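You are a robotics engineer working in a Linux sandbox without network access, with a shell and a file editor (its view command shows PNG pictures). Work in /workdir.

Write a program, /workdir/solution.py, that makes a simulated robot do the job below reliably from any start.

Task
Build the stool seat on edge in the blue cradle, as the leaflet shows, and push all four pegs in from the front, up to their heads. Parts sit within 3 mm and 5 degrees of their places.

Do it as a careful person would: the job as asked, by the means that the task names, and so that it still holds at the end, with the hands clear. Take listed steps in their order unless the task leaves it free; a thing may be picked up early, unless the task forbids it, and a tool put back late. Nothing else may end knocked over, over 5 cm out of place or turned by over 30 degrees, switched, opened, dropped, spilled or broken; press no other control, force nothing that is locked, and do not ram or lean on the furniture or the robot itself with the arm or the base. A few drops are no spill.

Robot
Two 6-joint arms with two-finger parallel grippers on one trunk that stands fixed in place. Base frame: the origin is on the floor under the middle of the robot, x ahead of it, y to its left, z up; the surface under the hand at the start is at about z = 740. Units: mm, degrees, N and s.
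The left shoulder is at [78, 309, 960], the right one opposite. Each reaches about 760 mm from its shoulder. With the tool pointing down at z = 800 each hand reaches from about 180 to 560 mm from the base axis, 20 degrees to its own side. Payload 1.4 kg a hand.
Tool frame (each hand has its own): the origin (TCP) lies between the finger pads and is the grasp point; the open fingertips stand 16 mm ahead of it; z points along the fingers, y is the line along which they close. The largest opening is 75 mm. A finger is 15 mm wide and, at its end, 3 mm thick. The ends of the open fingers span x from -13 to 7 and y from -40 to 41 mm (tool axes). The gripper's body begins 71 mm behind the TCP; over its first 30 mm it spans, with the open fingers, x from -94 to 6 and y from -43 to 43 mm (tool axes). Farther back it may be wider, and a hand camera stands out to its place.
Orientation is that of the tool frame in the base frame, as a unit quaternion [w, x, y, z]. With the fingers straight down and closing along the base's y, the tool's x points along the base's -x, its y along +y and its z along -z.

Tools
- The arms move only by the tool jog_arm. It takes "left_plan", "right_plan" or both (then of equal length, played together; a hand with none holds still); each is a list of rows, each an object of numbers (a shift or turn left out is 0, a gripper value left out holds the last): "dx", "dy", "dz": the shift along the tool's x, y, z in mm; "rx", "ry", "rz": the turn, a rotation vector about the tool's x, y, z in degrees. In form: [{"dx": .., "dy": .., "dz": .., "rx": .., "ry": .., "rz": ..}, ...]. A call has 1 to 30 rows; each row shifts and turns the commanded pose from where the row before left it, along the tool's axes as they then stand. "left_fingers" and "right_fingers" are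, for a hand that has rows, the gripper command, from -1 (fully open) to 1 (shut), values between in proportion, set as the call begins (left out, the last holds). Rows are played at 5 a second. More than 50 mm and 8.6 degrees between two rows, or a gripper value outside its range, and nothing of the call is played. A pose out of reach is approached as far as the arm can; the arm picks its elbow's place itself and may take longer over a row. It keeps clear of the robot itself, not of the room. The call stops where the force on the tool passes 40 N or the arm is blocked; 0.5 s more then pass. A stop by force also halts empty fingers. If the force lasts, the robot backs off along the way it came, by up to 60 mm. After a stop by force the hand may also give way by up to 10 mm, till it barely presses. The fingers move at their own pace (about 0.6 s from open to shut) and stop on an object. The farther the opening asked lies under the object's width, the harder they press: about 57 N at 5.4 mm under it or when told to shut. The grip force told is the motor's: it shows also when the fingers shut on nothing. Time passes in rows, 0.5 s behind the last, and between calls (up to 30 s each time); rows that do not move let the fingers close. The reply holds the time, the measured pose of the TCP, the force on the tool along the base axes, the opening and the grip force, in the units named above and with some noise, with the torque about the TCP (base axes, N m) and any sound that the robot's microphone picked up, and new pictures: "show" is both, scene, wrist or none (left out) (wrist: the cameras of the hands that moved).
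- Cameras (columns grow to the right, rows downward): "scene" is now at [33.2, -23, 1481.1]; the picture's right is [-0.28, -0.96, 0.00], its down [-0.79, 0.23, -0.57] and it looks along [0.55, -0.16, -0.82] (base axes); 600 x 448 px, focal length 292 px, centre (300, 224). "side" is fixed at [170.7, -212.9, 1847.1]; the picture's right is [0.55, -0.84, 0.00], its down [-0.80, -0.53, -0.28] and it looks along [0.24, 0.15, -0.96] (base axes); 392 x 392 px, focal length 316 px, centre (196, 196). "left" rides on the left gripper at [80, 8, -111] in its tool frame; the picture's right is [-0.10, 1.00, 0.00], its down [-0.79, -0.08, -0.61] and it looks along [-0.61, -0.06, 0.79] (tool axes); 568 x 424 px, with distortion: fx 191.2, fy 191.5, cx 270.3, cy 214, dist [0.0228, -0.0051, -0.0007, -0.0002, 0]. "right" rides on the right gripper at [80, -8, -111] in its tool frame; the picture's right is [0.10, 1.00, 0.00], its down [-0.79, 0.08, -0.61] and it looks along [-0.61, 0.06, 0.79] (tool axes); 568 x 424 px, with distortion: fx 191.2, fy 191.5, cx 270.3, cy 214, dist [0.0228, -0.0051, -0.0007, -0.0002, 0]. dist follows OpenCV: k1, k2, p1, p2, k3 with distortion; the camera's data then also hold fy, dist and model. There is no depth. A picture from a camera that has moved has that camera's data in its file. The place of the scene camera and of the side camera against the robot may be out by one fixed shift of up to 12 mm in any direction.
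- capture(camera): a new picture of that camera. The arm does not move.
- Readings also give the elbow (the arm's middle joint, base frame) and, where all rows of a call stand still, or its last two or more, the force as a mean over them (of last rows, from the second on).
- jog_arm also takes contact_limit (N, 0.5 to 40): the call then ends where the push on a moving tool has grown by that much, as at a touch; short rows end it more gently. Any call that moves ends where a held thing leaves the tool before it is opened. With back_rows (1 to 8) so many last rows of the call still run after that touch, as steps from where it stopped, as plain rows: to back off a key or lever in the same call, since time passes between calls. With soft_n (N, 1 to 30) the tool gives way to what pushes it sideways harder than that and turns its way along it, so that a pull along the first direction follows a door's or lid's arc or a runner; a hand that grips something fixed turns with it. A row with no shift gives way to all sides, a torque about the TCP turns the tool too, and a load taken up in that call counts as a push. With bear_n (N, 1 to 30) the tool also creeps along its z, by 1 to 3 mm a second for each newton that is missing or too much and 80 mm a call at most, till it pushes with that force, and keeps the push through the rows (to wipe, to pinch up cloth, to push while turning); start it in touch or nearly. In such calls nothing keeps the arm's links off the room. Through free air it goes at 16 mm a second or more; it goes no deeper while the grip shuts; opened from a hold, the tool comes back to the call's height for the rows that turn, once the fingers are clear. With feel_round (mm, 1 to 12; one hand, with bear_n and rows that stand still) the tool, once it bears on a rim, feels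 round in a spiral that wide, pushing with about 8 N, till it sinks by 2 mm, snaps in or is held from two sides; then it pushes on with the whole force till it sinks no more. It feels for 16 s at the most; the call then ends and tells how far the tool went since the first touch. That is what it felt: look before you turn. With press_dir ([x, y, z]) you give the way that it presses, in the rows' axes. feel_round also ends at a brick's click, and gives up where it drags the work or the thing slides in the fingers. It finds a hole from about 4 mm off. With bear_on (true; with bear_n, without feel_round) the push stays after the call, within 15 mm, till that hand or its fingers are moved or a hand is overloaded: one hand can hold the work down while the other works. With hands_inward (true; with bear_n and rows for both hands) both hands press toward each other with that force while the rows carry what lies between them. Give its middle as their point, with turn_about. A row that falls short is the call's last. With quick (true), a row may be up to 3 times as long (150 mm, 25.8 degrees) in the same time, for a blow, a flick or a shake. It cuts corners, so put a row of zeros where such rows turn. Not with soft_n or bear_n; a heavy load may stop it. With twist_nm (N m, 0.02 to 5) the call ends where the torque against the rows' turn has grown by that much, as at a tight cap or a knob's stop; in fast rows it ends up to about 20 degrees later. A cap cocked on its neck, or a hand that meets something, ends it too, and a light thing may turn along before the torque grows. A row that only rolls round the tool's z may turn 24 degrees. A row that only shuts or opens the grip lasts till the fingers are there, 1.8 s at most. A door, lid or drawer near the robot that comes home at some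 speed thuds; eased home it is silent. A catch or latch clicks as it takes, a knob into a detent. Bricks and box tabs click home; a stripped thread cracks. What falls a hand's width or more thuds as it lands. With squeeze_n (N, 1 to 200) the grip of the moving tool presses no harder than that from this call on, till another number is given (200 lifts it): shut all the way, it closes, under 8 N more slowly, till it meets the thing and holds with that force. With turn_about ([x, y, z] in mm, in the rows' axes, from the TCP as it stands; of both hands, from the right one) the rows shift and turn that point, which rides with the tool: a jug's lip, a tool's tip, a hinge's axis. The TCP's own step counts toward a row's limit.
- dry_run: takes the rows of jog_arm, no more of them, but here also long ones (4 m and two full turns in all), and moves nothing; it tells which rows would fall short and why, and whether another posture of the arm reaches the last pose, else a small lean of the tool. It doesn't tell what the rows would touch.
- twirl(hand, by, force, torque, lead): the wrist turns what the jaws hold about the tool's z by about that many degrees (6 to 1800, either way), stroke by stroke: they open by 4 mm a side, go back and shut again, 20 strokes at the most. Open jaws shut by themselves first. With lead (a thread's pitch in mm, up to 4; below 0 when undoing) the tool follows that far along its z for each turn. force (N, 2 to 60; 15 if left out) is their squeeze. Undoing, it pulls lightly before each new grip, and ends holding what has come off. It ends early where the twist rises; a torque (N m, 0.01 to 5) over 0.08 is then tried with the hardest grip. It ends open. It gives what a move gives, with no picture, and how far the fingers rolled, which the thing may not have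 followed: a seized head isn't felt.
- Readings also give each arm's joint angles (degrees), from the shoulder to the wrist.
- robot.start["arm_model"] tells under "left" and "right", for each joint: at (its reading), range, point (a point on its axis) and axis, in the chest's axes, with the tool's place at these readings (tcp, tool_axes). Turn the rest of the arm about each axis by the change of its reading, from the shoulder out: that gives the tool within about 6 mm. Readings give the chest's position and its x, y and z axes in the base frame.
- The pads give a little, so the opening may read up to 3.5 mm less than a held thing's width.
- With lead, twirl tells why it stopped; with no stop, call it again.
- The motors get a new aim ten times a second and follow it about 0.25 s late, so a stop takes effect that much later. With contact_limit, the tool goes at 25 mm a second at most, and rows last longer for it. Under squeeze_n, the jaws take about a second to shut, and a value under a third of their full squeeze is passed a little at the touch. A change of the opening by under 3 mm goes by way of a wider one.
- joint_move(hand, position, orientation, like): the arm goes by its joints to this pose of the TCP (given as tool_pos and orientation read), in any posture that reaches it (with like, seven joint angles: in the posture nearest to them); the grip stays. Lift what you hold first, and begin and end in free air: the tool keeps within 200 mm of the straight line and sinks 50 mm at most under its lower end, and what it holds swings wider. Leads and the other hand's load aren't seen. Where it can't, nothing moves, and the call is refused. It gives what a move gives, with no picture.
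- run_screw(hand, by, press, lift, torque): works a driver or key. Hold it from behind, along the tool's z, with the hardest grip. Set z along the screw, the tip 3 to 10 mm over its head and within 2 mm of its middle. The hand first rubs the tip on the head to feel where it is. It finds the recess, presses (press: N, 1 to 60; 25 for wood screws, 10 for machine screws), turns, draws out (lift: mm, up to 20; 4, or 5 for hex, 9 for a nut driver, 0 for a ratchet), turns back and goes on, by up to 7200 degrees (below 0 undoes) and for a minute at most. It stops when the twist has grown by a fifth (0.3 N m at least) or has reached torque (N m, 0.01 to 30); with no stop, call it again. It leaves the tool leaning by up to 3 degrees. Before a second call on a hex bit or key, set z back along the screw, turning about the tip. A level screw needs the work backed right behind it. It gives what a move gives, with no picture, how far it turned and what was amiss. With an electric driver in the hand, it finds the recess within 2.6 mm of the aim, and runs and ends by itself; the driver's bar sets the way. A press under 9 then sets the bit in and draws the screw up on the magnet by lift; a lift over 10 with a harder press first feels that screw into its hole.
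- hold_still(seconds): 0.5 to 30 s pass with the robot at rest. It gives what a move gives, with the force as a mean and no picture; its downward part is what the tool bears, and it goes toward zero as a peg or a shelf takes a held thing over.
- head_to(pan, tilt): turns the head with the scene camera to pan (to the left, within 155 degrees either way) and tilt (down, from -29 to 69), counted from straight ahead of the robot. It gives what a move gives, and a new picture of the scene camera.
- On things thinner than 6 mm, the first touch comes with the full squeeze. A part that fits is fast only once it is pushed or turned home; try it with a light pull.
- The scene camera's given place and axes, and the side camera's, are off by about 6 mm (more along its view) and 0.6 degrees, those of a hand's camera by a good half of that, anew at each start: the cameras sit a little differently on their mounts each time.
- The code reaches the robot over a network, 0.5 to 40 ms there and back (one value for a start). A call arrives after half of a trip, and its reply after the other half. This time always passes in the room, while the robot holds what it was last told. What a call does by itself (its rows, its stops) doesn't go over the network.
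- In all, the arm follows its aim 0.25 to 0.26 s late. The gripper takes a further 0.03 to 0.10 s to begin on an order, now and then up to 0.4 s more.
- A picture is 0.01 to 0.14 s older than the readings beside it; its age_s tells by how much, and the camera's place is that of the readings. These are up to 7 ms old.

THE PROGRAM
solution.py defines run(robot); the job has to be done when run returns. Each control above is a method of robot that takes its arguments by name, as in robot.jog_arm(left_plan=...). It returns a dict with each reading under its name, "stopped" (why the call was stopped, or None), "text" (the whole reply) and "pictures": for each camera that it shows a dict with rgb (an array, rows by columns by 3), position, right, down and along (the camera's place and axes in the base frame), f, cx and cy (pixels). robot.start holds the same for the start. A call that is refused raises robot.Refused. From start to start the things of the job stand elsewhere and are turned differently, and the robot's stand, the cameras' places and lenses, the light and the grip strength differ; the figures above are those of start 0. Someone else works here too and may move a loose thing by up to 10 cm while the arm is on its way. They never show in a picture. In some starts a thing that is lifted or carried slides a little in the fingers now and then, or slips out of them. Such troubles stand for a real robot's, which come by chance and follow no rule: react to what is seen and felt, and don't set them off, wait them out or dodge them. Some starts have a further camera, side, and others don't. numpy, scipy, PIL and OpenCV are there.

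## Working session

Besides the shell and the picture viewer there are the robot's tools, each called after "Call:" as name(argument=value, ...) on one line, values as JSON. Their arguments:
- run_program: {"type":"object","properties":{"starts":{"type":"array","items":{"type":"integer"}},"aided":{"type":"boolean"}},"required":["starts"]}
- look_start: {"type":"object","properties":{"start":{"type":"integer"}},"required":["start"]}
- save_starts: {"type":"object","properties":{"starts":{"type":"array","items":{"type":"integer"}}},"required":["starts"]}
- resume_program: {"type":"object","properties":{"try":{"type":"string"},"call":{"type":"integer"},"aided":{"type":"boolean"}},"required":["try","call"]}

Start 0 reads:
t: 0.0
left_tool_pos: [287.4, 431.0, 995.6]
left_orientation: [-0.001, -0.005, 1.0, 0.001]
left_ft_force: [0.3, 0.1, -0.3]
left_torque: [-0.03, -0.04, -0.01]
left_width: 75.1
left_gripper_force: 0.1
left_joint angles: [-25.8, 6.5, 0.0, 94.2, 79.4, 90.1, -25.2]
left_elbow: [105.5, 320.7, 1223.3]
right_tool_pos: [285.7, -171.4, 1025.7]
right_orientation: [0.003, -0.006, 1.0, 0.01]
right_ft_force: [-0.3, -1.1, -0.4]
right_torque: [0.05, -0.01, 0.02]
right_width: 75.1
right_gripper_force: 0.1
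right_joint angles: [25.0, 6.0, 0.0, 87.8, 85.4, 89.0, 24.3]
right_elbow: [102.8, -277.2, 1222.5]
chest position: [0.2, 0.0, 960.0]
chest axes: [[1.0, -0.0004, 0.0], [0.0004, 1.0, 0.0], [0.0, 0.0, 1.0]]
head pan, tilt: [-16.2, 54.9]
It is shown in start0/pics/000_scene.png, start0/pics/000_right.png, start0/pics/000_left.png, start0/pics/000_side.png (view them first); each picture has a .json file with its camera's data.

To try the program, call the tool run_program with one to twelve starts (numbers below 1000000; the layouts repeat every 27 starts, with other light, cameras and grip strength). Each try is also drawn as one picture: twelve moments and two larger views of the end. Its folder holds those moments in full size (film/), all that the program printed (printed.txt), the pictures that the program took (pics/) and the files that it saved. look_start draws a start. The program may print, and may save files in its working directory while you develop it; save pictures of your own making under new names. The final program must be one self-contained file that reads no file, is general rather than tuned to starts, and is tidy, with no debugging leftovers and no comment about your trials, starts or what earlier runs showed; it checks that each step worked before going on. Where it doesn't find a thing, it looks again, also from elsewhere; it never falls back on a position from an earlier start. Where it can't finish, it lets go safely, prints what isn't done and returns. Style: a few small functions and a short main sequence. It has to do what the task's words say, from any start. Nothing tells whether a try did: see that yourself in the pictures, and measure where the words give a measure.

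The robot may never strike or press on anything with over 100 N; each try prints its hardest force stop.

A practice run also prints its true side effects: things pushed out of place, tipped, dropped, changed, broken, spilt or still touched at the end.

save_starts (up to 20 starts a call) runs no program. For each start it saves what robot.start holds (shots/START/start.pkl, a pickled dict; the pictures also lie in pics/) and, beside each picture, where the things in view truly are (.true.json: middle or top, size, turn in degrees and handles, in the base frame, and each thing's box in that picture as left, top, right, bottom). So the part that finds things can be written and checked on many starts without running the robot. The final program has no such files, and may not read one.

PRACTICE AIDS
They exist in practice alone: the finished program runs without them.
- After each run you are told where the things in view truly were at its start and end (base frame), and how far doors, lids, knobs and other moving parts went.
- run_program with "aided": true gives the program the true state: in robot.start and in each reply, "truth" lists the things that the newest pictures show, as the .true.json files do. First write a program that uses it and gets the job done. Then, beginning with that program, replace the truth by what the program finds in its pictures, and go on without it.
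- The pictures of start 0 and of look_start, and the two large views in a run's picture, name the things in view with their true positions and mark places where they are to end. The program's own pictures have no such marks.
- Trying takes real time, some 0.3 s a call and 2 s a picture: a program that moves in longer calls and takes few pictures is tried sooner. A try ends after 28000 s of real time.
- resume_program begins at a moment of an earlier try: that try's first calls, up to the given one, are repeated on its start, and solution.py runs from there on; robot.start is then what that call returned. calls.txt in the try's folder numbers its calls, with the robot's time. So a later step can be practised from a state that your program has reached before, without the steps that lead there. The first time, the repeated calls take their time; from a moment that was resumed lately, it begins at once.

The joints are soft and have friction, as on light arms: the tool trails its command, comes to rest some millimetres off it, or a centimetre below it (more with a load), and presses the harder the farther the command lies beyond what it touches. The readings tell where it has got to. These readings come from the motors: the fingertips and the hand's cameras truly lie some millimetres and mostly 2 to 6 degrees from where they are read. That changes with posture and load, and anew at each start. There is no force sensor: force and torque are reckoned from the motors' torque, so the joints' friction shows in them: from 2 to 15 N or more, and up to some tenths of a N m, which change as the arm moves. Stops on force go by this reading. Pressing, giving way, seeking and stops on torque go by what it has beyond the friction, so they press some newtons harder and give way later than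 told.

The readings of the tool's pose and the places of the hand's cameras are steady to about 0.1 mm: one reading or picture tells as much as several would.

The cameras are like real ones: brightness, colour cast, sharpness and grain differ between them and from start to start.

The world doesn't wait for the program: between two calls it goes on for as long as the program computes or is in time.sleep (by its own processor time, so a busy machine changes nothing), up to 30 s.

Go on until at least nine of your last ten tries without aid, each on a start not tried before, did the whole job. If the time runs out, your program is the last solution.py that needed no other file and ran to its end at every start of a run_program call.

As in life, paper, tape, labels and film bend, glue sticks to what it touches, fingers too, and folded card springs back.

```bash
cd /workdir; ls -laR . | head -50; cat start0/pics/*.json; nproc; python3 -c "import cv2, scipy, numpy; print(cv2.__version__, scipy.__version__, numpy.__version__)"
```

```text
.:
total 16
drwxr-xr-x  4 agent agent 4096 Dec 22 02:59 .
drwxr-xr-x 22 root  root  4096 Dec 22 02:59 ..
drwxr-xr-x  2 agent agent 4096 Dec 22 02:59 pics
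drwxr-xr-x  3 agent agent 4096 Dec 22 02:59 start0

./pics:
total 8
drwxr-xr-x 2 agent agent 4096 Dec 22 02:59 .
drwxr-xr-x 4 agent agent 4096 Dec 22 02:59 ..

./start0:
total 12
drwxr-xr-x 3 agent agent 4096 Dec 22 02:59 .
drwxr-xr-x 4 agent agent 4096 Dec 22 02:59 ..
drwxr-xr-x 2 agent agent 4096 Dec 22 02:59 pics

./start0/pics:
total 1320
drwxr-xr-x 2 agent agent   4096 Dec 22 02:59 .
drwxr-xr-x 3 agent agent   4096 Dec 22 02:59 ..
-rw-r--r-- 1 agent agent    276 Jan  1  1970 000_left.json
-rw-r--r-- 1 agent agent 311880 Jan  1  1970 000_left.png
-rw-r--r-- 1 agent agent    276 Jan  1  1970 000_right.json
-rw-r--r-- 1 agent agent 327101 Jan  1  1970 000_right.png
-rw-r--r-- 1 agent agent    195 Jan  1  1970 000_scene.json
-rw-r--r-- 1 agent agent 419250 Jan  1  1970 000_scene.png
-rw-r--r-- 1 agent agent    197 Jan  1  1970 000_side.json
-rw-r--r-- 1 agent agent 260298 Jan  1  1970 000_side.png
{"position": [206.9, 438.2, 1106.2], "right": [0.0879, 0.9962, 0.0009], "down": [0.7888, -0.0702, 0.6107], "along": [0.6084, -0.053, -0.7919], "f": 191.2, "cx": 270.3, "cy": 214.0, "fy": 191.5, "dist": [0.0228, -0.0051, -0.0007, -0.0002, 0], "model": "radial", "age_s": 0.034}{"position": [205.0, -181.6, 1136.3], "right": [-0.1093, 0.9938, 0.0203], "down": [0.7829, 0.0735, 0.6179], "along": [0.6126, 0.0833, -0.786], "f": 191.2, "cx": 270.3, "cy": 214.0, "fy": 191.5, "dist": [0.0228, -0.0051, -0.0007, -0.0002, 0], "model": "radial", "age_s": 0.053}{"position": [33.2, -23.0, 1481.1], "right": [-0.2792, -0.9602, 0.0], "down": [-0.7858, 0.2285, -0.5748], "along": [0.5519, -0.1605, -0.8183], "f": 291.9, "cx": 300.0, "cy": 224.0, "age_s": 0.04}{"position": [170.7, -212.9, 1847.1], "right": [0.5477, -0.8367, 0.0], "down": [-0.8025, -0.5253, -0.2828], "along": [0.2366, 0.1549, -0.9592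], "f": 315.9, "cx": 196.0, "cy": 196.0, "age_s": 0.089}2
4.12.0 1.16.1 2.3.5
```

View /workdir/start0/pics/000_scene.png

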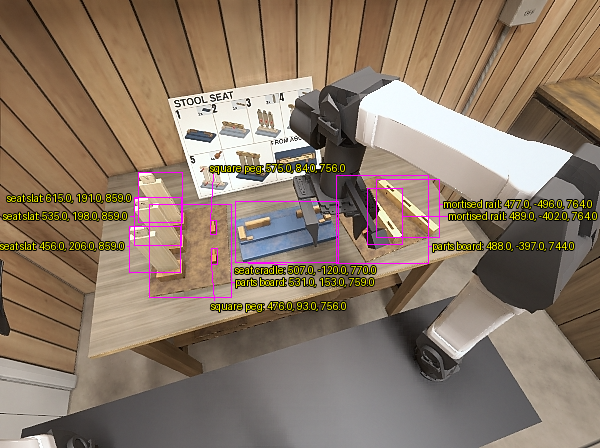

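View /workdir/start0/pics/000_right.png

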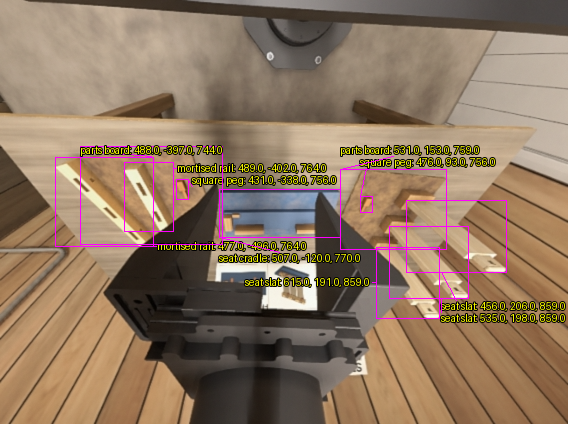

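View /workdir/start0/pics/000_left.png

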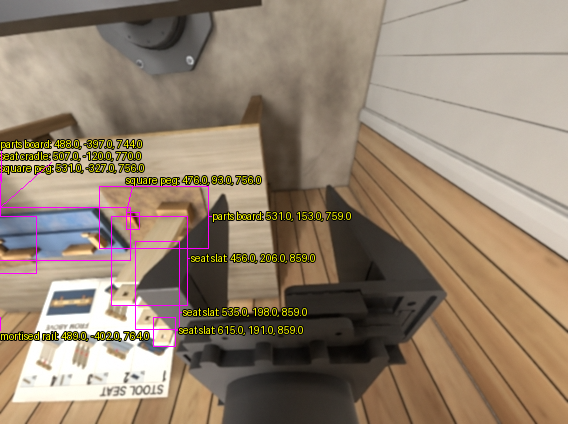

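View /workdir/start0/pics/000_side.png

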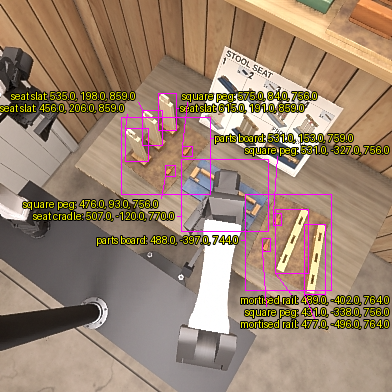

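Call:
save_starts(starts=[0,1,2,3,4,5,6,7,8,9,10,11,12,13,14,15,16,17,18,19])

```text
shots/0: start.pkl, pics/000_scene.true.json, pics/000_right.true.json, pics/000_left.true.json, pics/000_side.true.json
shots/1: start.pkl, pics/000_scene.true.json, pics/000_right.true.json, pics/000_left.true.json, pics/000_side.true.json
shots/2: start.pkl, pics/000_scene.true.json, pics/000_right.true.json, pics/000_left.true.json, pics/000_side.true.json
shots/3: start.pkl, pics/000_scene.true.json, pics/000_right.true.json, pics/000_left.true.json, pics/000_side.true.json
shots/4: start.pkl, pics/000_scene.true.json, pics/000_right.true.json, pics/000_left.true.json, pics/000_side.true.json
shots/5: start.pkl, pics/000_scene.true.json, pics/000_right.true.json, pics/000_left.true.json, pics/000_side.true.json
shots/6: start.pkl, pics/000_scene.true.json, pics/000_right.true.json, pics/000_left.true.json, pics/000_side.true.json
shots/7: start.pkl, pics/000_scene.true.json, pics/000_right.true.json, pics/000_left.true.json, pics/000_side.true.json
shots/8: start.pkl, pics/000_scene.true.json, pics/000_right.true.json, pics/000_left.true.json, pics/000_side.true.json
shots/9: start.pkl, pics/000_scene.true.json, pics/000_right.true.json, pics/000_left.true.json, pics/000_side.true.json
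shots/10: start.pkl, pics/000_scene.true.json, pics/000_right.true.json, pics/000_left.true.json, pics/000_side.true.json
shots/11: start.pkl, pics/000_scene.true.json, pics/000_right.true.json, pics/000_left.true.json, pics/000_side.true.json
shots/12: start.pkl, pics/000_scene.true.json, pics/000_right.true.json, pics/000_left.true.json, pics/000_side.true.json
shots/13: start.pkl, pics/000_scene.true.json, pics/000_right.true.json, pics/000_left.true.json, pics/000_side.true.json
shots/14: start.pkl, pics/000_scene.true.json, pics/000_right.true.json, pics/000_left.true.json, pics/000_side.true.json
shots/15: start.pkl, pics/000_scene.true.json, pics/000_right.true.json, pics/000_left.true.json, pics/000_side.true.json
shots/16: start.pkl, pics/000_scene.true.json, pics/000_right.true.json, pics/000_left.true.json, pics/000_side.true.json
shots/17: start.pkl, pics/000_scene.true.json, pics/000_right.true.json, pics/000_left.true.json, pics/000_side.true.json
shots/18: start.pkl, pics/000_scene.true.json, pics/000_right.true.json, pics/000_left.true.json, pics/000_side.true.json
shots/19: start.pkl, pics/000_scene.true.json, pics/000_right.true.json, pics/000_left.true.json, pics/000_side.true.json
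```

Call:
save_starts(starts=[20,21,22,23,24,25,26])

```text
shots/20: start.pkl, pics/000_scene.true.json, pics/000_right.true.json, pics/000_left.true.json, pics/000_side.true.json
shots/21: start.pkl, pics/000_scene.true.json, pics/000_right.true.json, pics/000_left.true.json, pics/000_side.true.json
shots/22: start.pkl, pics/000_scene.true.json, pics/000_right.true.json, pics/000_left.true.json, pics/000_side.true.json
shots/23: start.pkl, pics/000_scene.true.json, pics/000_right.true.json, pics/000_left.true.json, pics/000_side.true.json
shots/24: start.pkl, pics/000_scene.true.json, pics/000_right.true.json, pics/000_left.true.json, pics/000_side.true.json
shots/25: start.pkl, pics/000_scene.true.json, pics/000_right.true.json, pics/000_left.true.json, pics/000_side.true.json
shots/26: start.pkl, pics/000_scene.true.json, pics/000_right.true.json, pics/000_left.true.json, pics/000_side.true.json
```

Call:
look_start(start=1)

```text
t: 0.0
left_tool_pos: [252.2, 474.6, 997.9]
left_orientation: [0.005, -0.007, 1.0, 0.003]
left_ft_force: [1.2, -0.3, 0.1]
left_torque: [0.03, -0.04, 0.0]
left_width: 75.0
left_gripper_force: 0.0
left_joint angles: [-36.7, 4.2, 0.0, 96.0, 79.1, 89.9, -35.8]
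left_elbow: [89.7, 324.8, 1222.9]
right_tool_pos: [305.9, -132.1, 999.3]
right_orientation: [0.004, -0.007, 1.0, 0.012]
right_ft_force: [-0.2, 0.5, -0.6]
right_torque: [0.02, -0.01, 0.0]
right_width: 74.8
right_gripper_force: 0.0
right_joint angles: [29.7, 13.0, 0.0, 85.6, 80.3, 89.0, 28.9]
right_elbow: [131.3, -261.4, 1216.7]
chest position: [0.1, -0.1, 959.9]
chest axes: [[1.0, -0.0004, 0.0], [0.0004, 1.0, 0.0], [0.0, 0.0, 1.0]]
head pan, tilt: [-2.2, 54.4]
pictures: runs/003_start1/pics/000_scene.png, runs/003_start1/pics/000_right.png, runs/003_start1/pics/000_left.png, runs/003_start1/pics/000_side.png
```

```bash
cd /workdir; ls -R shots/0; cat shots/0/pics/000_scene.true.json; echo; cat shots/0/pics/000_side.true.json; python3 -c "
import pickle
d=pickle.load(open('shots/0/start.pkl','rb'))
for k,v in d.items():
    if k=='pictures':
        for c,p in v.items(): print(c,{a:(b if a!='rgb' else b.shape) for a,b in p.items()})
    else: print(k,repr(v))
"
```

```text
shots/0:
pics
start.pkl

shots/0/pics:
000_left.json
000_left.png
000_left.true.json
000_right.json
000_right.png
000_right.true.json
000_scene.json
000_scene.png
000_scene.true.json
000_side.json
000_side.png
000_side.true.json
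{"time_s": 0.0, "things": [{"name": "seat slat", "centre": [456.0, 206.0, 859.0], "size": [54.0, 14.0, 218.0], "yaw": -95.0, "tilt": 0, "foot_top_z": [750.0, 968.0], "box": [129, 226, 180, 272]}, {"name": "seat slat", "centre": [535.0, 198.0, 859.0], "size": [54.0, 14.0, 218.0], "yaw": -95.0, "tilt": 0, "foot_top_z": [750.0, 968.0], "box": [134, 197, 181, 245]}, {"name": "seat slat", "centre": [615.0, 191.0, 859.0], "size": [54.0, 14.0, 218.0], "yaw": -95.0, "tilt": 0, "foot_top_z": [750.0, 968.0], "box": [138, 172, 182, 222]}, {"name": "mortised rail", "centre": [489.0, -402.0, 764.0], "size": [230.0, 24.0, 30.0], "yaw": 7.0, "tilt": 0, "foot_top_z": [749.0, 779.0], "box": [367, 188, 402, 244]}, {"name": "square peg", "centre": [476.0, 93.0, 756.0], "size": [14.0, 14.0, 45.0], "yaw": -95.0, "tilt": 90, "foot_top_z": [749.0, 763.0], "box": [211, 248, 217, 264]}, {"name": "square peg", "centre": [431.0, -338.0, 756.0], "size": [14.0, 14.0, 45.0], "yaw": -83.0, "tilt": 90, "foot_top_z": [749.0, 763.0]}, {"name": "mortised rail", "centre": [477.0, -496.0, 764.0], "size": [230.0, 24.0, 30.0], "yaw": 17.0, "tilt": 0, "foot_top_z": [749.0, 779.0], "box": [376, 179, 439, 237]}, {"name": "square peg", "centre": [575.0, 84.0, 756.0], "size": [14.0, 14.0, 45.0], "yaw": -95.0, "tilt": 90, "foot_top_z": [749.0, 763.0], "box": [210, 220, 216, 234]}, {"name": "square peg", "centre": [531.0, -327.0, 756.0], "size": [14.0, 14.0, 45.0], "yaw": -83.0, "tilt": 90, "foot_top_z": [749.0, 763.0]}, {"name": "seat cradle", "centre": [507.0, -120.0, 770.0], "size": [280.0, 140.0, 60.0], "yaw": -90.0, "tilt": 0, "foot_top_z": [740.0, 800.0], "box": [235, 201, 338, 262]}, {"name": "parts board", "centre": [488.0, -397.0, 744.0], "size": [210.0, 270.0, 9.0], "yaw": -83.0, "tilt": 0, "foot_top_z": [740.0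, 749.0], "box": [336, 175, 428, 263]}, {"name": "parts board", "centre": [531.0, 153.0, 759.0], "size": [210.0, 270.0, 39.0], "yaw": -95.0, "tilt": 0, "foot_top_z": [740.0, 779.0], "box": [149, 204, 231, 297]}]}
{"time_s": 0.0, "things": [{"name": "seat slat", "centre": [456.0, 206.0, 859.0], "size": [54.0, 14.0, 218.0], "yaw": -95.0, "tilt": 0, "foot_top_z": [750.0, 968.0], "box": [125, 128, 148, 161]}, {"name": "seat slat", "centre": [535.0, 198.0, 859.0], "size": [54.0, 14.0, 218.0], "yaw": -95.0, "tilt": 0, "foot_top_z": [750.0, 968.0], "box": [142, 110, 162, 145]}, {"name": "seat slat", "centre": [615.0, 191.0, 859.0], "size": [54.0, 14.0, 218.0], "yaw": -95.0, "tilt": 0, "foot_top_z": [750.0, 968.0], "box": [158, 93, 176, 130]}, {"name": "mortised rail", "centre": [489.0, -402.0, 764.0], "size": [230.0, 24.0, 30.0], "yaw": 7.0, "tilt": 0, "foot_top_z": [749.0, 779.0], "box": [275, 209, 308, 273]}, {"name": "square peg", "centre": [476.0, 93.0, 756.0], "size": [14.0, 14.0, 45.0], "yaw": -95.0, "tilt": 90, "foot_top_z": [749.0, 763.0], "box": [165, 165, 175, 176]}, {"name": "square peg", "centre": [431.0, -338.0, 756.0], "size": [14.0, 14.0, 45.0], "yaw": -83.0, "tilt": 90, "foot_top_z": [749.0, 763.0], "box": [262, 238, 270, 251]}, {"name": "mortised rail", "centre": [477.0, -496.0, 764.0], "size": [230.0, 24.0, 30.0], "yaw": 17.0, "tilt": 0, "foot_top_z": [749.0, 779.0], "box": [304, 224, 325, 294]}, {"name": "square peg", "centre": [575.0, 84.0, 756.0], "size": [14.0, 14.0, 45.0], "yaw": -95.0, "tilt": 90, "foot_top_z": [749.0, 763.0], "box": [182, 146, 192, 156]}, {"name": "square peg", "centre": [531.0, -327.0, 756.0], "size": [14.0, 14.0, 45.0], "yaw": -83.0, "tilt": 90, "foot_top_z": [749.0, 763.0], "box": [273, 213, 281, 225]}, {"name": "seat cradle", "centre":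 [507.0, -120.0, 770.0], "size": [280.0, 140.0, 60.0], "yaw": -90.0, "tilt": 0, "foot_top_z": [740.0, 800.0], "box": [181, 159, 268, 231]}, {"name": "parts board", "centre": [488.0, -397.0, 744.0], "size": [210.0, 270.0, 9.0], "yaw": -83.0, "tilt": 0, "foot_top_z": [740.0, 749.0], "box": [245, 194, 331, 290]}, {"name": "parts board", "centre": [531.0, 153.0, 759.0], "size": [210.0, 270.0, 39.0], "yaw": -95.0, "tilt": 0, "foot_top_z": [740.0, 779.0], "box": [121, 117, 210, 194]}]}stopped None
text 't: 0.0\nleft_tool_pos: [287.4, 431.0, 995.6]\nleft_orientation: [-0.001, -0.005, 1.0, 0.001]\nleft_ft_force: [0.3, 0.1, -0.3]\nleft_torque: [-0.03, -0.04, -0.01]\nleft_width: 75.1\nleft_gripper_force: 0.1\nleft_joint angles: [-25.8, 6.5, 0.0, 94.2, 79.4, 90.1, -25.2]\nleft_elbow: [105.5, 320.7, 1223.3]\nright_tool_pos: [285.7, -171.4, 1025.7]\nright_orientation: [0.003, -0.006, 1.0, 0.01]\nright_ft_force: [-0.3, -1.1, -0.4]\nright_torque: [0.05, -0.01, 0.02]\nright_width: 75.1\nright_gripper_force: 0.1\nright_joint angles: [25.0, 6.0, 0.0, 87.8, 85.4, 89.0, 24.3]\nright_elbow: [102.8, -277.2, 1222.5]\nchest position: [0.2, 0.0, 960.0]\nchest axes: [[1.0, -0.0004, 0.0], [0.0004, 1.0, 0.0], [0.0, 0.0, 1.0]]\nhead pan, tilt: [-16.2, 54.9]'
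t 0.0
left_tool_pos [287.4, 431.0, 995.6]
left_orientation [-0.001, -0.005, 1.0, 0.001]
left_ft_force [0.3, 0.1, -0.3]
left_torque [-0.03, -0.04, -0.01]
left_width 75.1
left_gripper_force 0.1
left_joint angles [-25.8, 6.5, 0.0, 94.2, 79.4, 90.1, -25.2]
left_elbow [105.5, 320.7, 1223.3]
right_tool_pos [285.7, -171.4, 1025.7]
right_orientation [0.003, -0.006, 1.0, 0.01]
right_ft_force [-0.3, -1.1, -0.4]
right_torque [0.05, -0.01, 0.02]
right_width 75.1
right_gripper_force 0.1
right_joint angles [25.0, 6.0, 0.0, 87.8, 85.4, 89.0, 24.3]
right_elbow [102.8, -277.2, 1222.5]
chest position [0.2, 0.0, 960.0]
chest axes [[1.0, -0.0004, 0.0], [0.0004, 1.0, 0.0], [0.0, 0.0, 1.0]]
head pan, tilt [-16.2, 54.9]
scene {'position': array([  33.2,  -23. , 1481.1]), 'right': array([-0.2792, -0.9602,  0.    ]), 'down': array([-0.7858,  0.2285, -0.5748]), 'along': array([ 0.5519, -0.1605, -0.8183]), 'f': 291.9, 'cx': 300.0, 'cy': 224.0, 'age_s': 0.04, 'rgb': (448, 600, 3)}
right {'position': array([ 205. , -181.6, 1136.3]), 'right': array([-0.1093,  0.9938,  0.0203]), 'down': array([0.7829, 0.0735, 0.6179]), 'along': array([ 0.6126,  0.0833, -0.786 ]), 'f': 191.2, 'cx': 270.3, 'cy': 214.0, 'fy': 191.5, 'dist': array([ 0.0228, -0.0051, -0.0007, -0.0002,  0.    ]), 'model': 'radial', 'age_s': 0.053, 'rgb': (424, 568, 3)}
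left {'position': array([ 206.9,  438.2, 1106.2]), 'right': array([8.790e-02, 9.962e-01, 9.000e-04]), 'down': array([ 0.7888, -0.0702,  0.6107]), 'along': array([ 0.6084, -0.053 , -0.7919]), 'f': 191.2, 'cx': 270.3, 'cy': 214.0, 'fy': 191.5, 'dist': array([ 0.0228, -0.0051, -0.0007, -0.0002,  0.    ]), 'model': 'radial', 'age_s': 0.034, 'rgb': (424, 568, 3)}
side {'position': array([ 170.7, -212.9, 1847.1]), 'right': array([ 0.5477, -0.8367,  0.    ]), 'down': array([-0.8025, -0.5253, -0.2828]), 'along': array([ 0.2366,  0.1549, -0.9592]), 'f': 315.9, 'cx': 196.0, 'cy': 196.0, 'age_s': 0.089, 'rgb': (392, 392, 3)}
arm_model {'left': {'at': [-25.83, 6.5, 0.0, 94.22, 79.36, 90.13, -25.23], 'range': [[-148.0, 173.0], [-88.0, 118.0], [0.0, 0.0], [2.0, 175.0], [-88.0, 88.0], [2.0, 178.0], [-118.0, 118.0]], 'point': [[60.0, 300.0, -40.9], [78.0, 308.7, 0.0], [78.0, 308.7, 0.0], [104.9, 321.7, 262.3], [331.6, 431.5, 275.7], [367.1, 448.6, 201.7], [331.4, 431.5, 166.4]], 'axis': [[0.0, 0.0, -1.0], [-0.4357, 0.9001, 0.0], [0.0, 0.0, 0.0], [-0.4357, 0.9001, 0.0], [-0.4357, 0.9001, 0.0], [0.9001, 0.4357, -0.0013], [0.0022, -0.0015, 1.0]], 'slides': [False, False, False, False, False, False, False], 'tcp': [287.2, 431.2, 35.5], 'tool_axes': [[-0.9999, -0.0104, 0.0022], [-0.0104, 0.9999, 0.0015], [-0.0022, 0.0015, -1.0]]}, 'right': {'at': [25.04, 6.0, 0.0, 87.81, 85.43, 89.02, 24.33], 'range': [[-148.0, 173.0], [-88.0, 118.0], [0.0, 0.0], [2.0, 175.0], [-88.0, 88.0], [2.0, 178.0], [-118.0, 118.0]], 'point': [[60.0, -300.0, -40.9], [78.1, -291.5, 0.0], [78.1, -291.5, 0.0], [103.1, -279.8, 262.6], [328.2, -174.7, 306.2], [364.9, -157.6, 232.7], [329.3, -173.5, 196.9]], 'axis': [[0.0, 0.0, 1.0], [-0.4232, 0.906, 0.0], [0.0, 0.0, 0.0], [-0.4232, 0.906, 0.0], [-0.4232, 0.906, 0.0], [-0.9059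, -0.4232, -0.0133], [0.0048, 0.0211, -0.9998]], 'slides': [False, False, False, False, False, False, False], 'tcp': [285.9, -171.3, 65.7], 'tool_axes': [[-0.9999, -0.0125, -0.0051], [-0.0126, 0.9997, 0.0211], [0.0048, 0.0211, -0.9998]]}}
```

```bash
cd /workdir; mkdir -p tmp; cat > tmp/mont.py <<'E'
import sys,cv2,numpy as np
def mont(files,out,cols,scale=1,labels=None):
    ims=[cv2.imread(f) if isinstance(f,str) else f for f in files]
    ims=[cv2.resize(i,None,fx=scale,fy=scale,interpolation=cv2.INTER_CUBIC if scale>1 else cv2.INTER_AREA) for i in ims]
    h=max(i.shape[0] for i in ims);w=max(i.shape[1] for i in ims)
    rows=(len(ims)+cols-1)//cols
    M=np.zeros((rows*h,cols*w,3),np.uint8)
    for k,i in enumerate(ims):
        M[k//cols*h:k//cols*h+i.shape[0],k%cols*w:k%cols*w+i.shape[1]]=i
        if labels: cv2.putText(M,str(labels[k]),(k%cols*w+4,k//cols*h+16),0,0.55,(0,255,0),2)
    cv2.imwrite(out,M)
if __name__=='__main__':
    mont(sys.argv[4:],sys.argv[1],int(sys.argv[2]),float(sys.argv[3]),[f.split('/')[-1] for f in sys.argv[4:]])
E
python3 - <<'E'
import sys; sys.path.insert(0,'tmp')
from mont import *
mont([f'shots/{i}/pics/000_scene.png' for i in range(9)],'tmp/m.png',3,1,list(range(9)))
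im=cv2.imread('shots/1/pics/000_scene.png')
cv2.imwrite('tmp/a.png',cv2.resize(im[50:330,100:500],None,fx=4,fy=4,interpolation=cv2.INTER_CUBIC))
import json
for i in range(27):
    import os
    T={}
    L=[]
    for c in ['scene','side','left','right']:
        f=f'shots/{i}/pics/000_{c}.true.json'
        if os.path.exists(f):
            for t in json.load(open(f))['things']:
                T[(t['name'],tuple(t['centre']))]=t
    print(i,os.path.exists(f'shots/{i}/pics/000_side.png'),' | '.join(f"{k[0].split()[-1]} {int(k[1][0])},{int(k[1][1])},{int(k[1][2])} y{int(t['yaw'])}" for k,t in sorted(T.items())))
    print('    ',set((k[0],tuple(t['size'])) for k,t in T.items())) if i<3 else 0
E
```

```text
0 True rail 477,-496,764 y17 | rail 489,-402,764 y7 | board 488,-397,744 y-83 | board 531,153,759 y-95 | cradle 507,-120,770 y-90 | slat 456,206,859 y-95 | slat 535,198,859 y-95 | slat 615,191,859 y-95 | peg 431,-338,756 y-83 | peg 476,93,756 y-95 | peg 531,-327,756 y-83 | peg 575,84,756 y-95
     {('square peg', (14.0, 14.0, 45.0)), ('parts board', (210.0, 270.0, 39.0)), ('seat slat', (54.0, 14.0, 218.0)), ('mortised rail', (230.0, 24.0, 30.0)), ('parts board', (210.0, 270.0, 9.0)), ('seat cradle', (280.0, 140.0, 60.0))}
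1 True rail 481,-316,764 y-13 | rail 514,-384,764 y-22 | board 482,-311,744 y-103 | board 516,281,759 y-83 | cradle 507,-20,770 y-90 | slat 431,316,859 y-83 | slat 511,326,859 y-83 | slat 590,335,859 y-83 | peg 448,-237,756 y-103 | peg 474,211,756 y-83 | peg 546,-258,756 y-103 | peg 573,222,756 y-83
     {('square peg', (14.0, 14.0, 45.0)), ('parts board', (210.0, 270.0, 39.0)), ('seat slat', (54.0, 14.0, 218.0)), ('mortised rail', (230.0, 24.0, 30.0)), ('parts board', (210.0, 270.0, 9.0)), ('seat cradle', (280.0, 140.0, 60.0))}
2 True rail 367,-116,755 y103 | rail 469,-506,762 y-168 | board 500,201,759 y-91 | board 524,-391,744 y-87 | cradle 507,-120,770 y-90 | slat 420,247,859 y-91 | slat 500,246,859 y-91 | slat 580,245,859 y-91 | peg 449,136,756 y-91 | peg 472,-328,756 y-87 | peg 549,135,756 y-91 | peg 572,-324,756 y-87
     {('square peg', (14.0, 14.0, 45.0)), ('parts board', (210.0, 270.0, 39.0)), ('seat slat', (54.0, 14.0, 218.0)), ('mortised rail', (230.0, 24.0, 30.0)), ('seat cradle', (280.0, 140.0, 60.0)), ('parts board', (210.0, 270.0, 9.0))}
3 True rail 116,-720,755 y-52 | rail 355,-548,764 y-120 | board 191,-532,744 y-133 | cradle 380,-337,770 y-135 | leaflet 585,-542,873 y-135 | slat 512,-15,859 y-135 | slat 569,-72,859 y-135 | slat 625,-128,859 y-135 | peg 199,-451,756 y-133 | peg 272,-518,756 y-133 | peg 456,-114,756 y-135 | peg 527,-185,756 y-135
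4 True rail 498,-315,762 y-12 | rail 524,-208,764 y-3 | board 480,396,759 y-85 | board 524,-203,744 y-93 | cradle 507,80,770 y-90 | slat 397,434,859 y-85 | slat 476,441,859 y-85 | slat 556,448,859 y-85 | peg 436,327,756 y-85 | peg 479,-135,756 y-93 | peg 536,336,756 y-85 | peg 578,-141,756 y-93
5 True rail 489,-429,764 y-10 | rail 524,-508,764 y176 | board 490,-424,744 y-100 | board 500,153,759 y-94 | cradle 507,-120,770 y-90 | slat 424,204,859 y-94 | slat 504,197,859 y-94 | slat 583,191,859 y-94 | peg 446,92,756 y-94 | peg 453,-351,756 y-100 | peg 545,84,756 y-94 | peg 551,-369,756 y-100
6 True rail 463,-438,762 y-25 | rail 507,-307,764 y10 | board 493,292,759 y-82 | board 507,-302,744 y-80 | cradle 507,-20,770 y-90 | slat 408,326,859 y-82 | slat 487,337,859 y-82 | slat 566,348,859 y-82 | peg 447,-247,756 y-80 | peg 453,221,756 y-82 | peg 546,-230,756 y-80 | peg 552,235,756 y-82
7 True rail 491,-450,755 y175 | rail 565,-349,764 y-168 | board 485,-284,744 y-89 | board 486,249,759 y-89 | cradle 507,-20,770 y-90 | slat 406,293,859 y-89 | slat 486,294,859 y-89 | slat 566,295,859 y-89 | peg 435,-220,756 y-89 | peg 438,184,756 y-89 | peg 535,-218,756 y-89 | peg 537,185,756 y-89
8 True rail 470,-407,763 y153 | rail 517,-303,764 y-3 | board 518,-298,744 y-93 | board 530,292,759 y-91 | slat 452,339,859 y-91 | slat 532,337,859 y-91 | slat 612,335,859 y-91 | peg 472,-230,756 y-93 | peg 479,228,756 y-91 | peg 572,-236,756 y-93 | peg 579,226,756 y-91
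9 True rail 507,-410,764 y0 | rail 507,-342,764 y0 | board 507,-337,744 y-90 | board 536,235,759 y-95 | slat 460,286,859 y-95 | slat 540,279,859 y-95 | slat 619,273,859 y-95 | peg 458,-272,756 y-90 | peg 481,174,756 y-95 | peg 558,-272,756 y-90 | peg 580,165,756 y-95
10 True rail 524,-484,762 y36 | rail 529,-359,764 y7 | board 521,222,759 y-85 | board 528,-354,744 y-83 | slat 437,259,859 y-85 | slat 517,267,859 y-85 | slat 596,274,859 y-85 | peg 471,-296,756 y-83 | peg 478,153,756 y-85 | peg 570,-284,756 y-83 | peg 577,162,756 y-85
11 True rail 445,-253,764 y-7 | rail 499,-354,764 y-169 | board 490,342,759 y-95 | board 512,-261,744 y-92 | slat 415,395,859 y-95 | slat 495,387,859 y-95 | slat 574,380,859 y-95 | peg 435,282,756 y-95 | peg 464,-194,756 y-92 | peg 535,273,756 y-95 | peg 564,-197,756 y-92
12 True rail 521,-333,764 y-13 | rail 554,-498,755 y9 | board 476,-286,744 y-92 | board 533,285,759 y-98 | cradle 507,-20,770 y-90 | slat 460,340,859 y-98 | slat 539,330,859 y-98 | slat 618,319,859 y-98 | peg 429,-219,756 y-92 | peg 475,227,756 y-98 | peg 529,-223,756 y-92 | peg 574,214,756 y-98
13 True rail 450,-407,763 y156 | rail 456,-292,764 y-171 | board 502,271,759 y-79 | board 507,-292,744 y-86 | cradle 507,-20,770 y-90 | slat 415,301,859 y-79 | slat 494,316,859 y-79 | slat 573,331,859 y-79 | peg 454,-231,756 y-86 | peg 466,198,756 y-79 | peg 553,-224,756 y-86 | peg 564,217,756 y-79
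14 True rail 424,-463,764 y-13 | rail 424,-277,764 y-16 | board 481,-396,744 y-103 | board 492,241,759 y-99 | cradle 507,-70,770 y-90 | slat 420,298,859 y-99 | slat 499,286,859 y-99 | slat 578,273,859 y-99 | peg 433,184,756 y-99 | peg 448,-321,756 y-103 | peg 532,169,756 y-99 | peg 545,-345,756 y-103
15 True rail 497,-232,764 y-19 | rail 563,-388,752 y2 | board 498,-227,744 y-109 | board 504,361,759 y-90 | slat 424,406,859 y-90 | slat 504,406,859 y-90 | slat 584,405,859 y-90 | peg 454,296,756 y-90 | peg 472,-149,756 y-109 | peg 554,295,756 y-90 | peg 567,-182,756 y-109
16 True rail 430,-450,764 y-178 | rail 594,-362,764 y-14 | board 474,238,759 y-86 | board 509,-359,744 y-90 | slat 391,277,859 y-86 | slat 471,283,859 y-86 | slat 551,289,859 y-86 | peg 429,170,756 y-86 | peg 460,-294,756 y-90 | peg 529,177,756 y-86 | peg 560,-294,756 y-90
17 True rail 452,-278,764 y-173 | rail 545,-405,763 y-31 | board 504,275,759 y-75 | board 505,-292,744 y-91 | slat 415,297,859 y-75 | slat 492,318,859 y-75 | slat 570,339,859 y-75 | peg 457,-226,756 y-91 | peg 473,199,756 y-75 | peg 557,-228,756 y-91 | peg 569,225,756 y-75
18 True rail 506,-437,762 y-64 | rail 521,-300,764 y1 | board 500,265,759 y-100 | board 521,-295,744 y-89 | slat 430,323,859 y-100 | slat 509,309,859 y-100 | slat 587,294,859 y-100 | peg 440,210,756 y-100 | peg 471,-231,756 y-89 | peg 538,191,756 y-100 | peg 571,-230,756 y-89
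19 True rail 375,-211,763 y73 | rail 451,-494,760 y-37 | board 467,215,759 y-84 | board 485,-343,744 y-96 | slat 383,252,859 y-84 | slat 463,260,859 y-84 | slat 542,268,859 y-84 | peg 424,146,756 y-84 | peg 442,-274,756 y-96 | peg 524,156,756 y-84 | peg 542,-283,756 y-96
20 True rail 383,-270,764 y93 | rail 480,-461,755 y26 | board 500,280,759 y-99 | board 513,-294,744 y-89 | cradle 507,-20,770 y-90 | slat 427,336,859 y-99 | slat 507,324,859 y-99 | slat 586,312,859 y-99 | peg 441,223,756 y-99 | peg 462,-230,756 y-89 | peg 540,208,756 y-99 | peg 562,-228,756 y-89
21 True rail 451,-302,764 y-21 | rail 521,-254,764 y-16 | board 474,367,759 y-81 | board 522,-249,744 y-106 | slat 388,399,859 y-81 | slat 468,411,859 y-81 | slat 547,423,859 y-81 | peg 435,295,756 y-81 | peg 492,-173,756 y-106 | peg 534,310,756 y-81 | peg 588,-200,756 y-106
22 True rail 563,-350,764 y7 | rail 620,-229,764 y-173 | board 509,-268,744 y-83 | board 543,337,759 y-93 | slat 466,386,859 y-93 | slat 546,382,859 y-93 | slat 626,378,859 y-93 | peg 452,-209,756 y-83 | peg 491,275,756 y-93 | peg 551,-197,756 y-83 | peg 590,270,756 y-93
23 True rail 433,-385,764 y-18 | rail 509,-340,764 y-11 | board 510,-335,744 y-101 | board 523,294,759 y-79 | cradle 507,-20,770 y-90 | slat 435,323,859 y-79 | slat 514,338,859 y-79 | slat 592,354,859 y-79 | peg 474,-261,756 y-101 | peg 487,221,756 y-79 | peg 572,-281,756 y-101 | peg 585,240,756 y-79
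24 True rail 466,-437,764 y161 | rail 482,-342,764 y-3 | board 482,-337,744 y-93 | board 489,286,759 y-76 | cradle 507,-20,770 y-90 | slat 401,310,859 y-76 | slat 478,330,859 y-76 | slat 556,350,859 y-76 | peg 436,-270,756 y-93 | peg 458,211,756 y-76 | peg 536,-275,756 y-93 | peg 555,236,756 y-76
25 True rail 438,-435,763 y149 | rail 485,-324,764 y2 | board 485,-319,744 y-88 | board 499,274,759 y-81 | cradle 507,-20,770 y-90 | slat 413,306,859 y-81 | slat 492,318,859 y-81 | slat 571,330,859 y-81 | peg 434,-256,756 y-88 | peg 460,202,756 y-81 | peg 534,-253,756 y-88 | peg 559,217,756 y-81
26 True rail 507,-200,764 y0 | rail 560,-391,755 y169 | board 476,371,759 y-89 | board 507,-195,744 y-90 | slat 396,414,859 y-89 | slat 476,416,859 y-89 | slat 555,418,859 y-89 | peg 428,305,756 y-89 | peg 457,-130,756 y-90 | peg 528,307,756 y-89 | peg 557,-130,756 y-90
```

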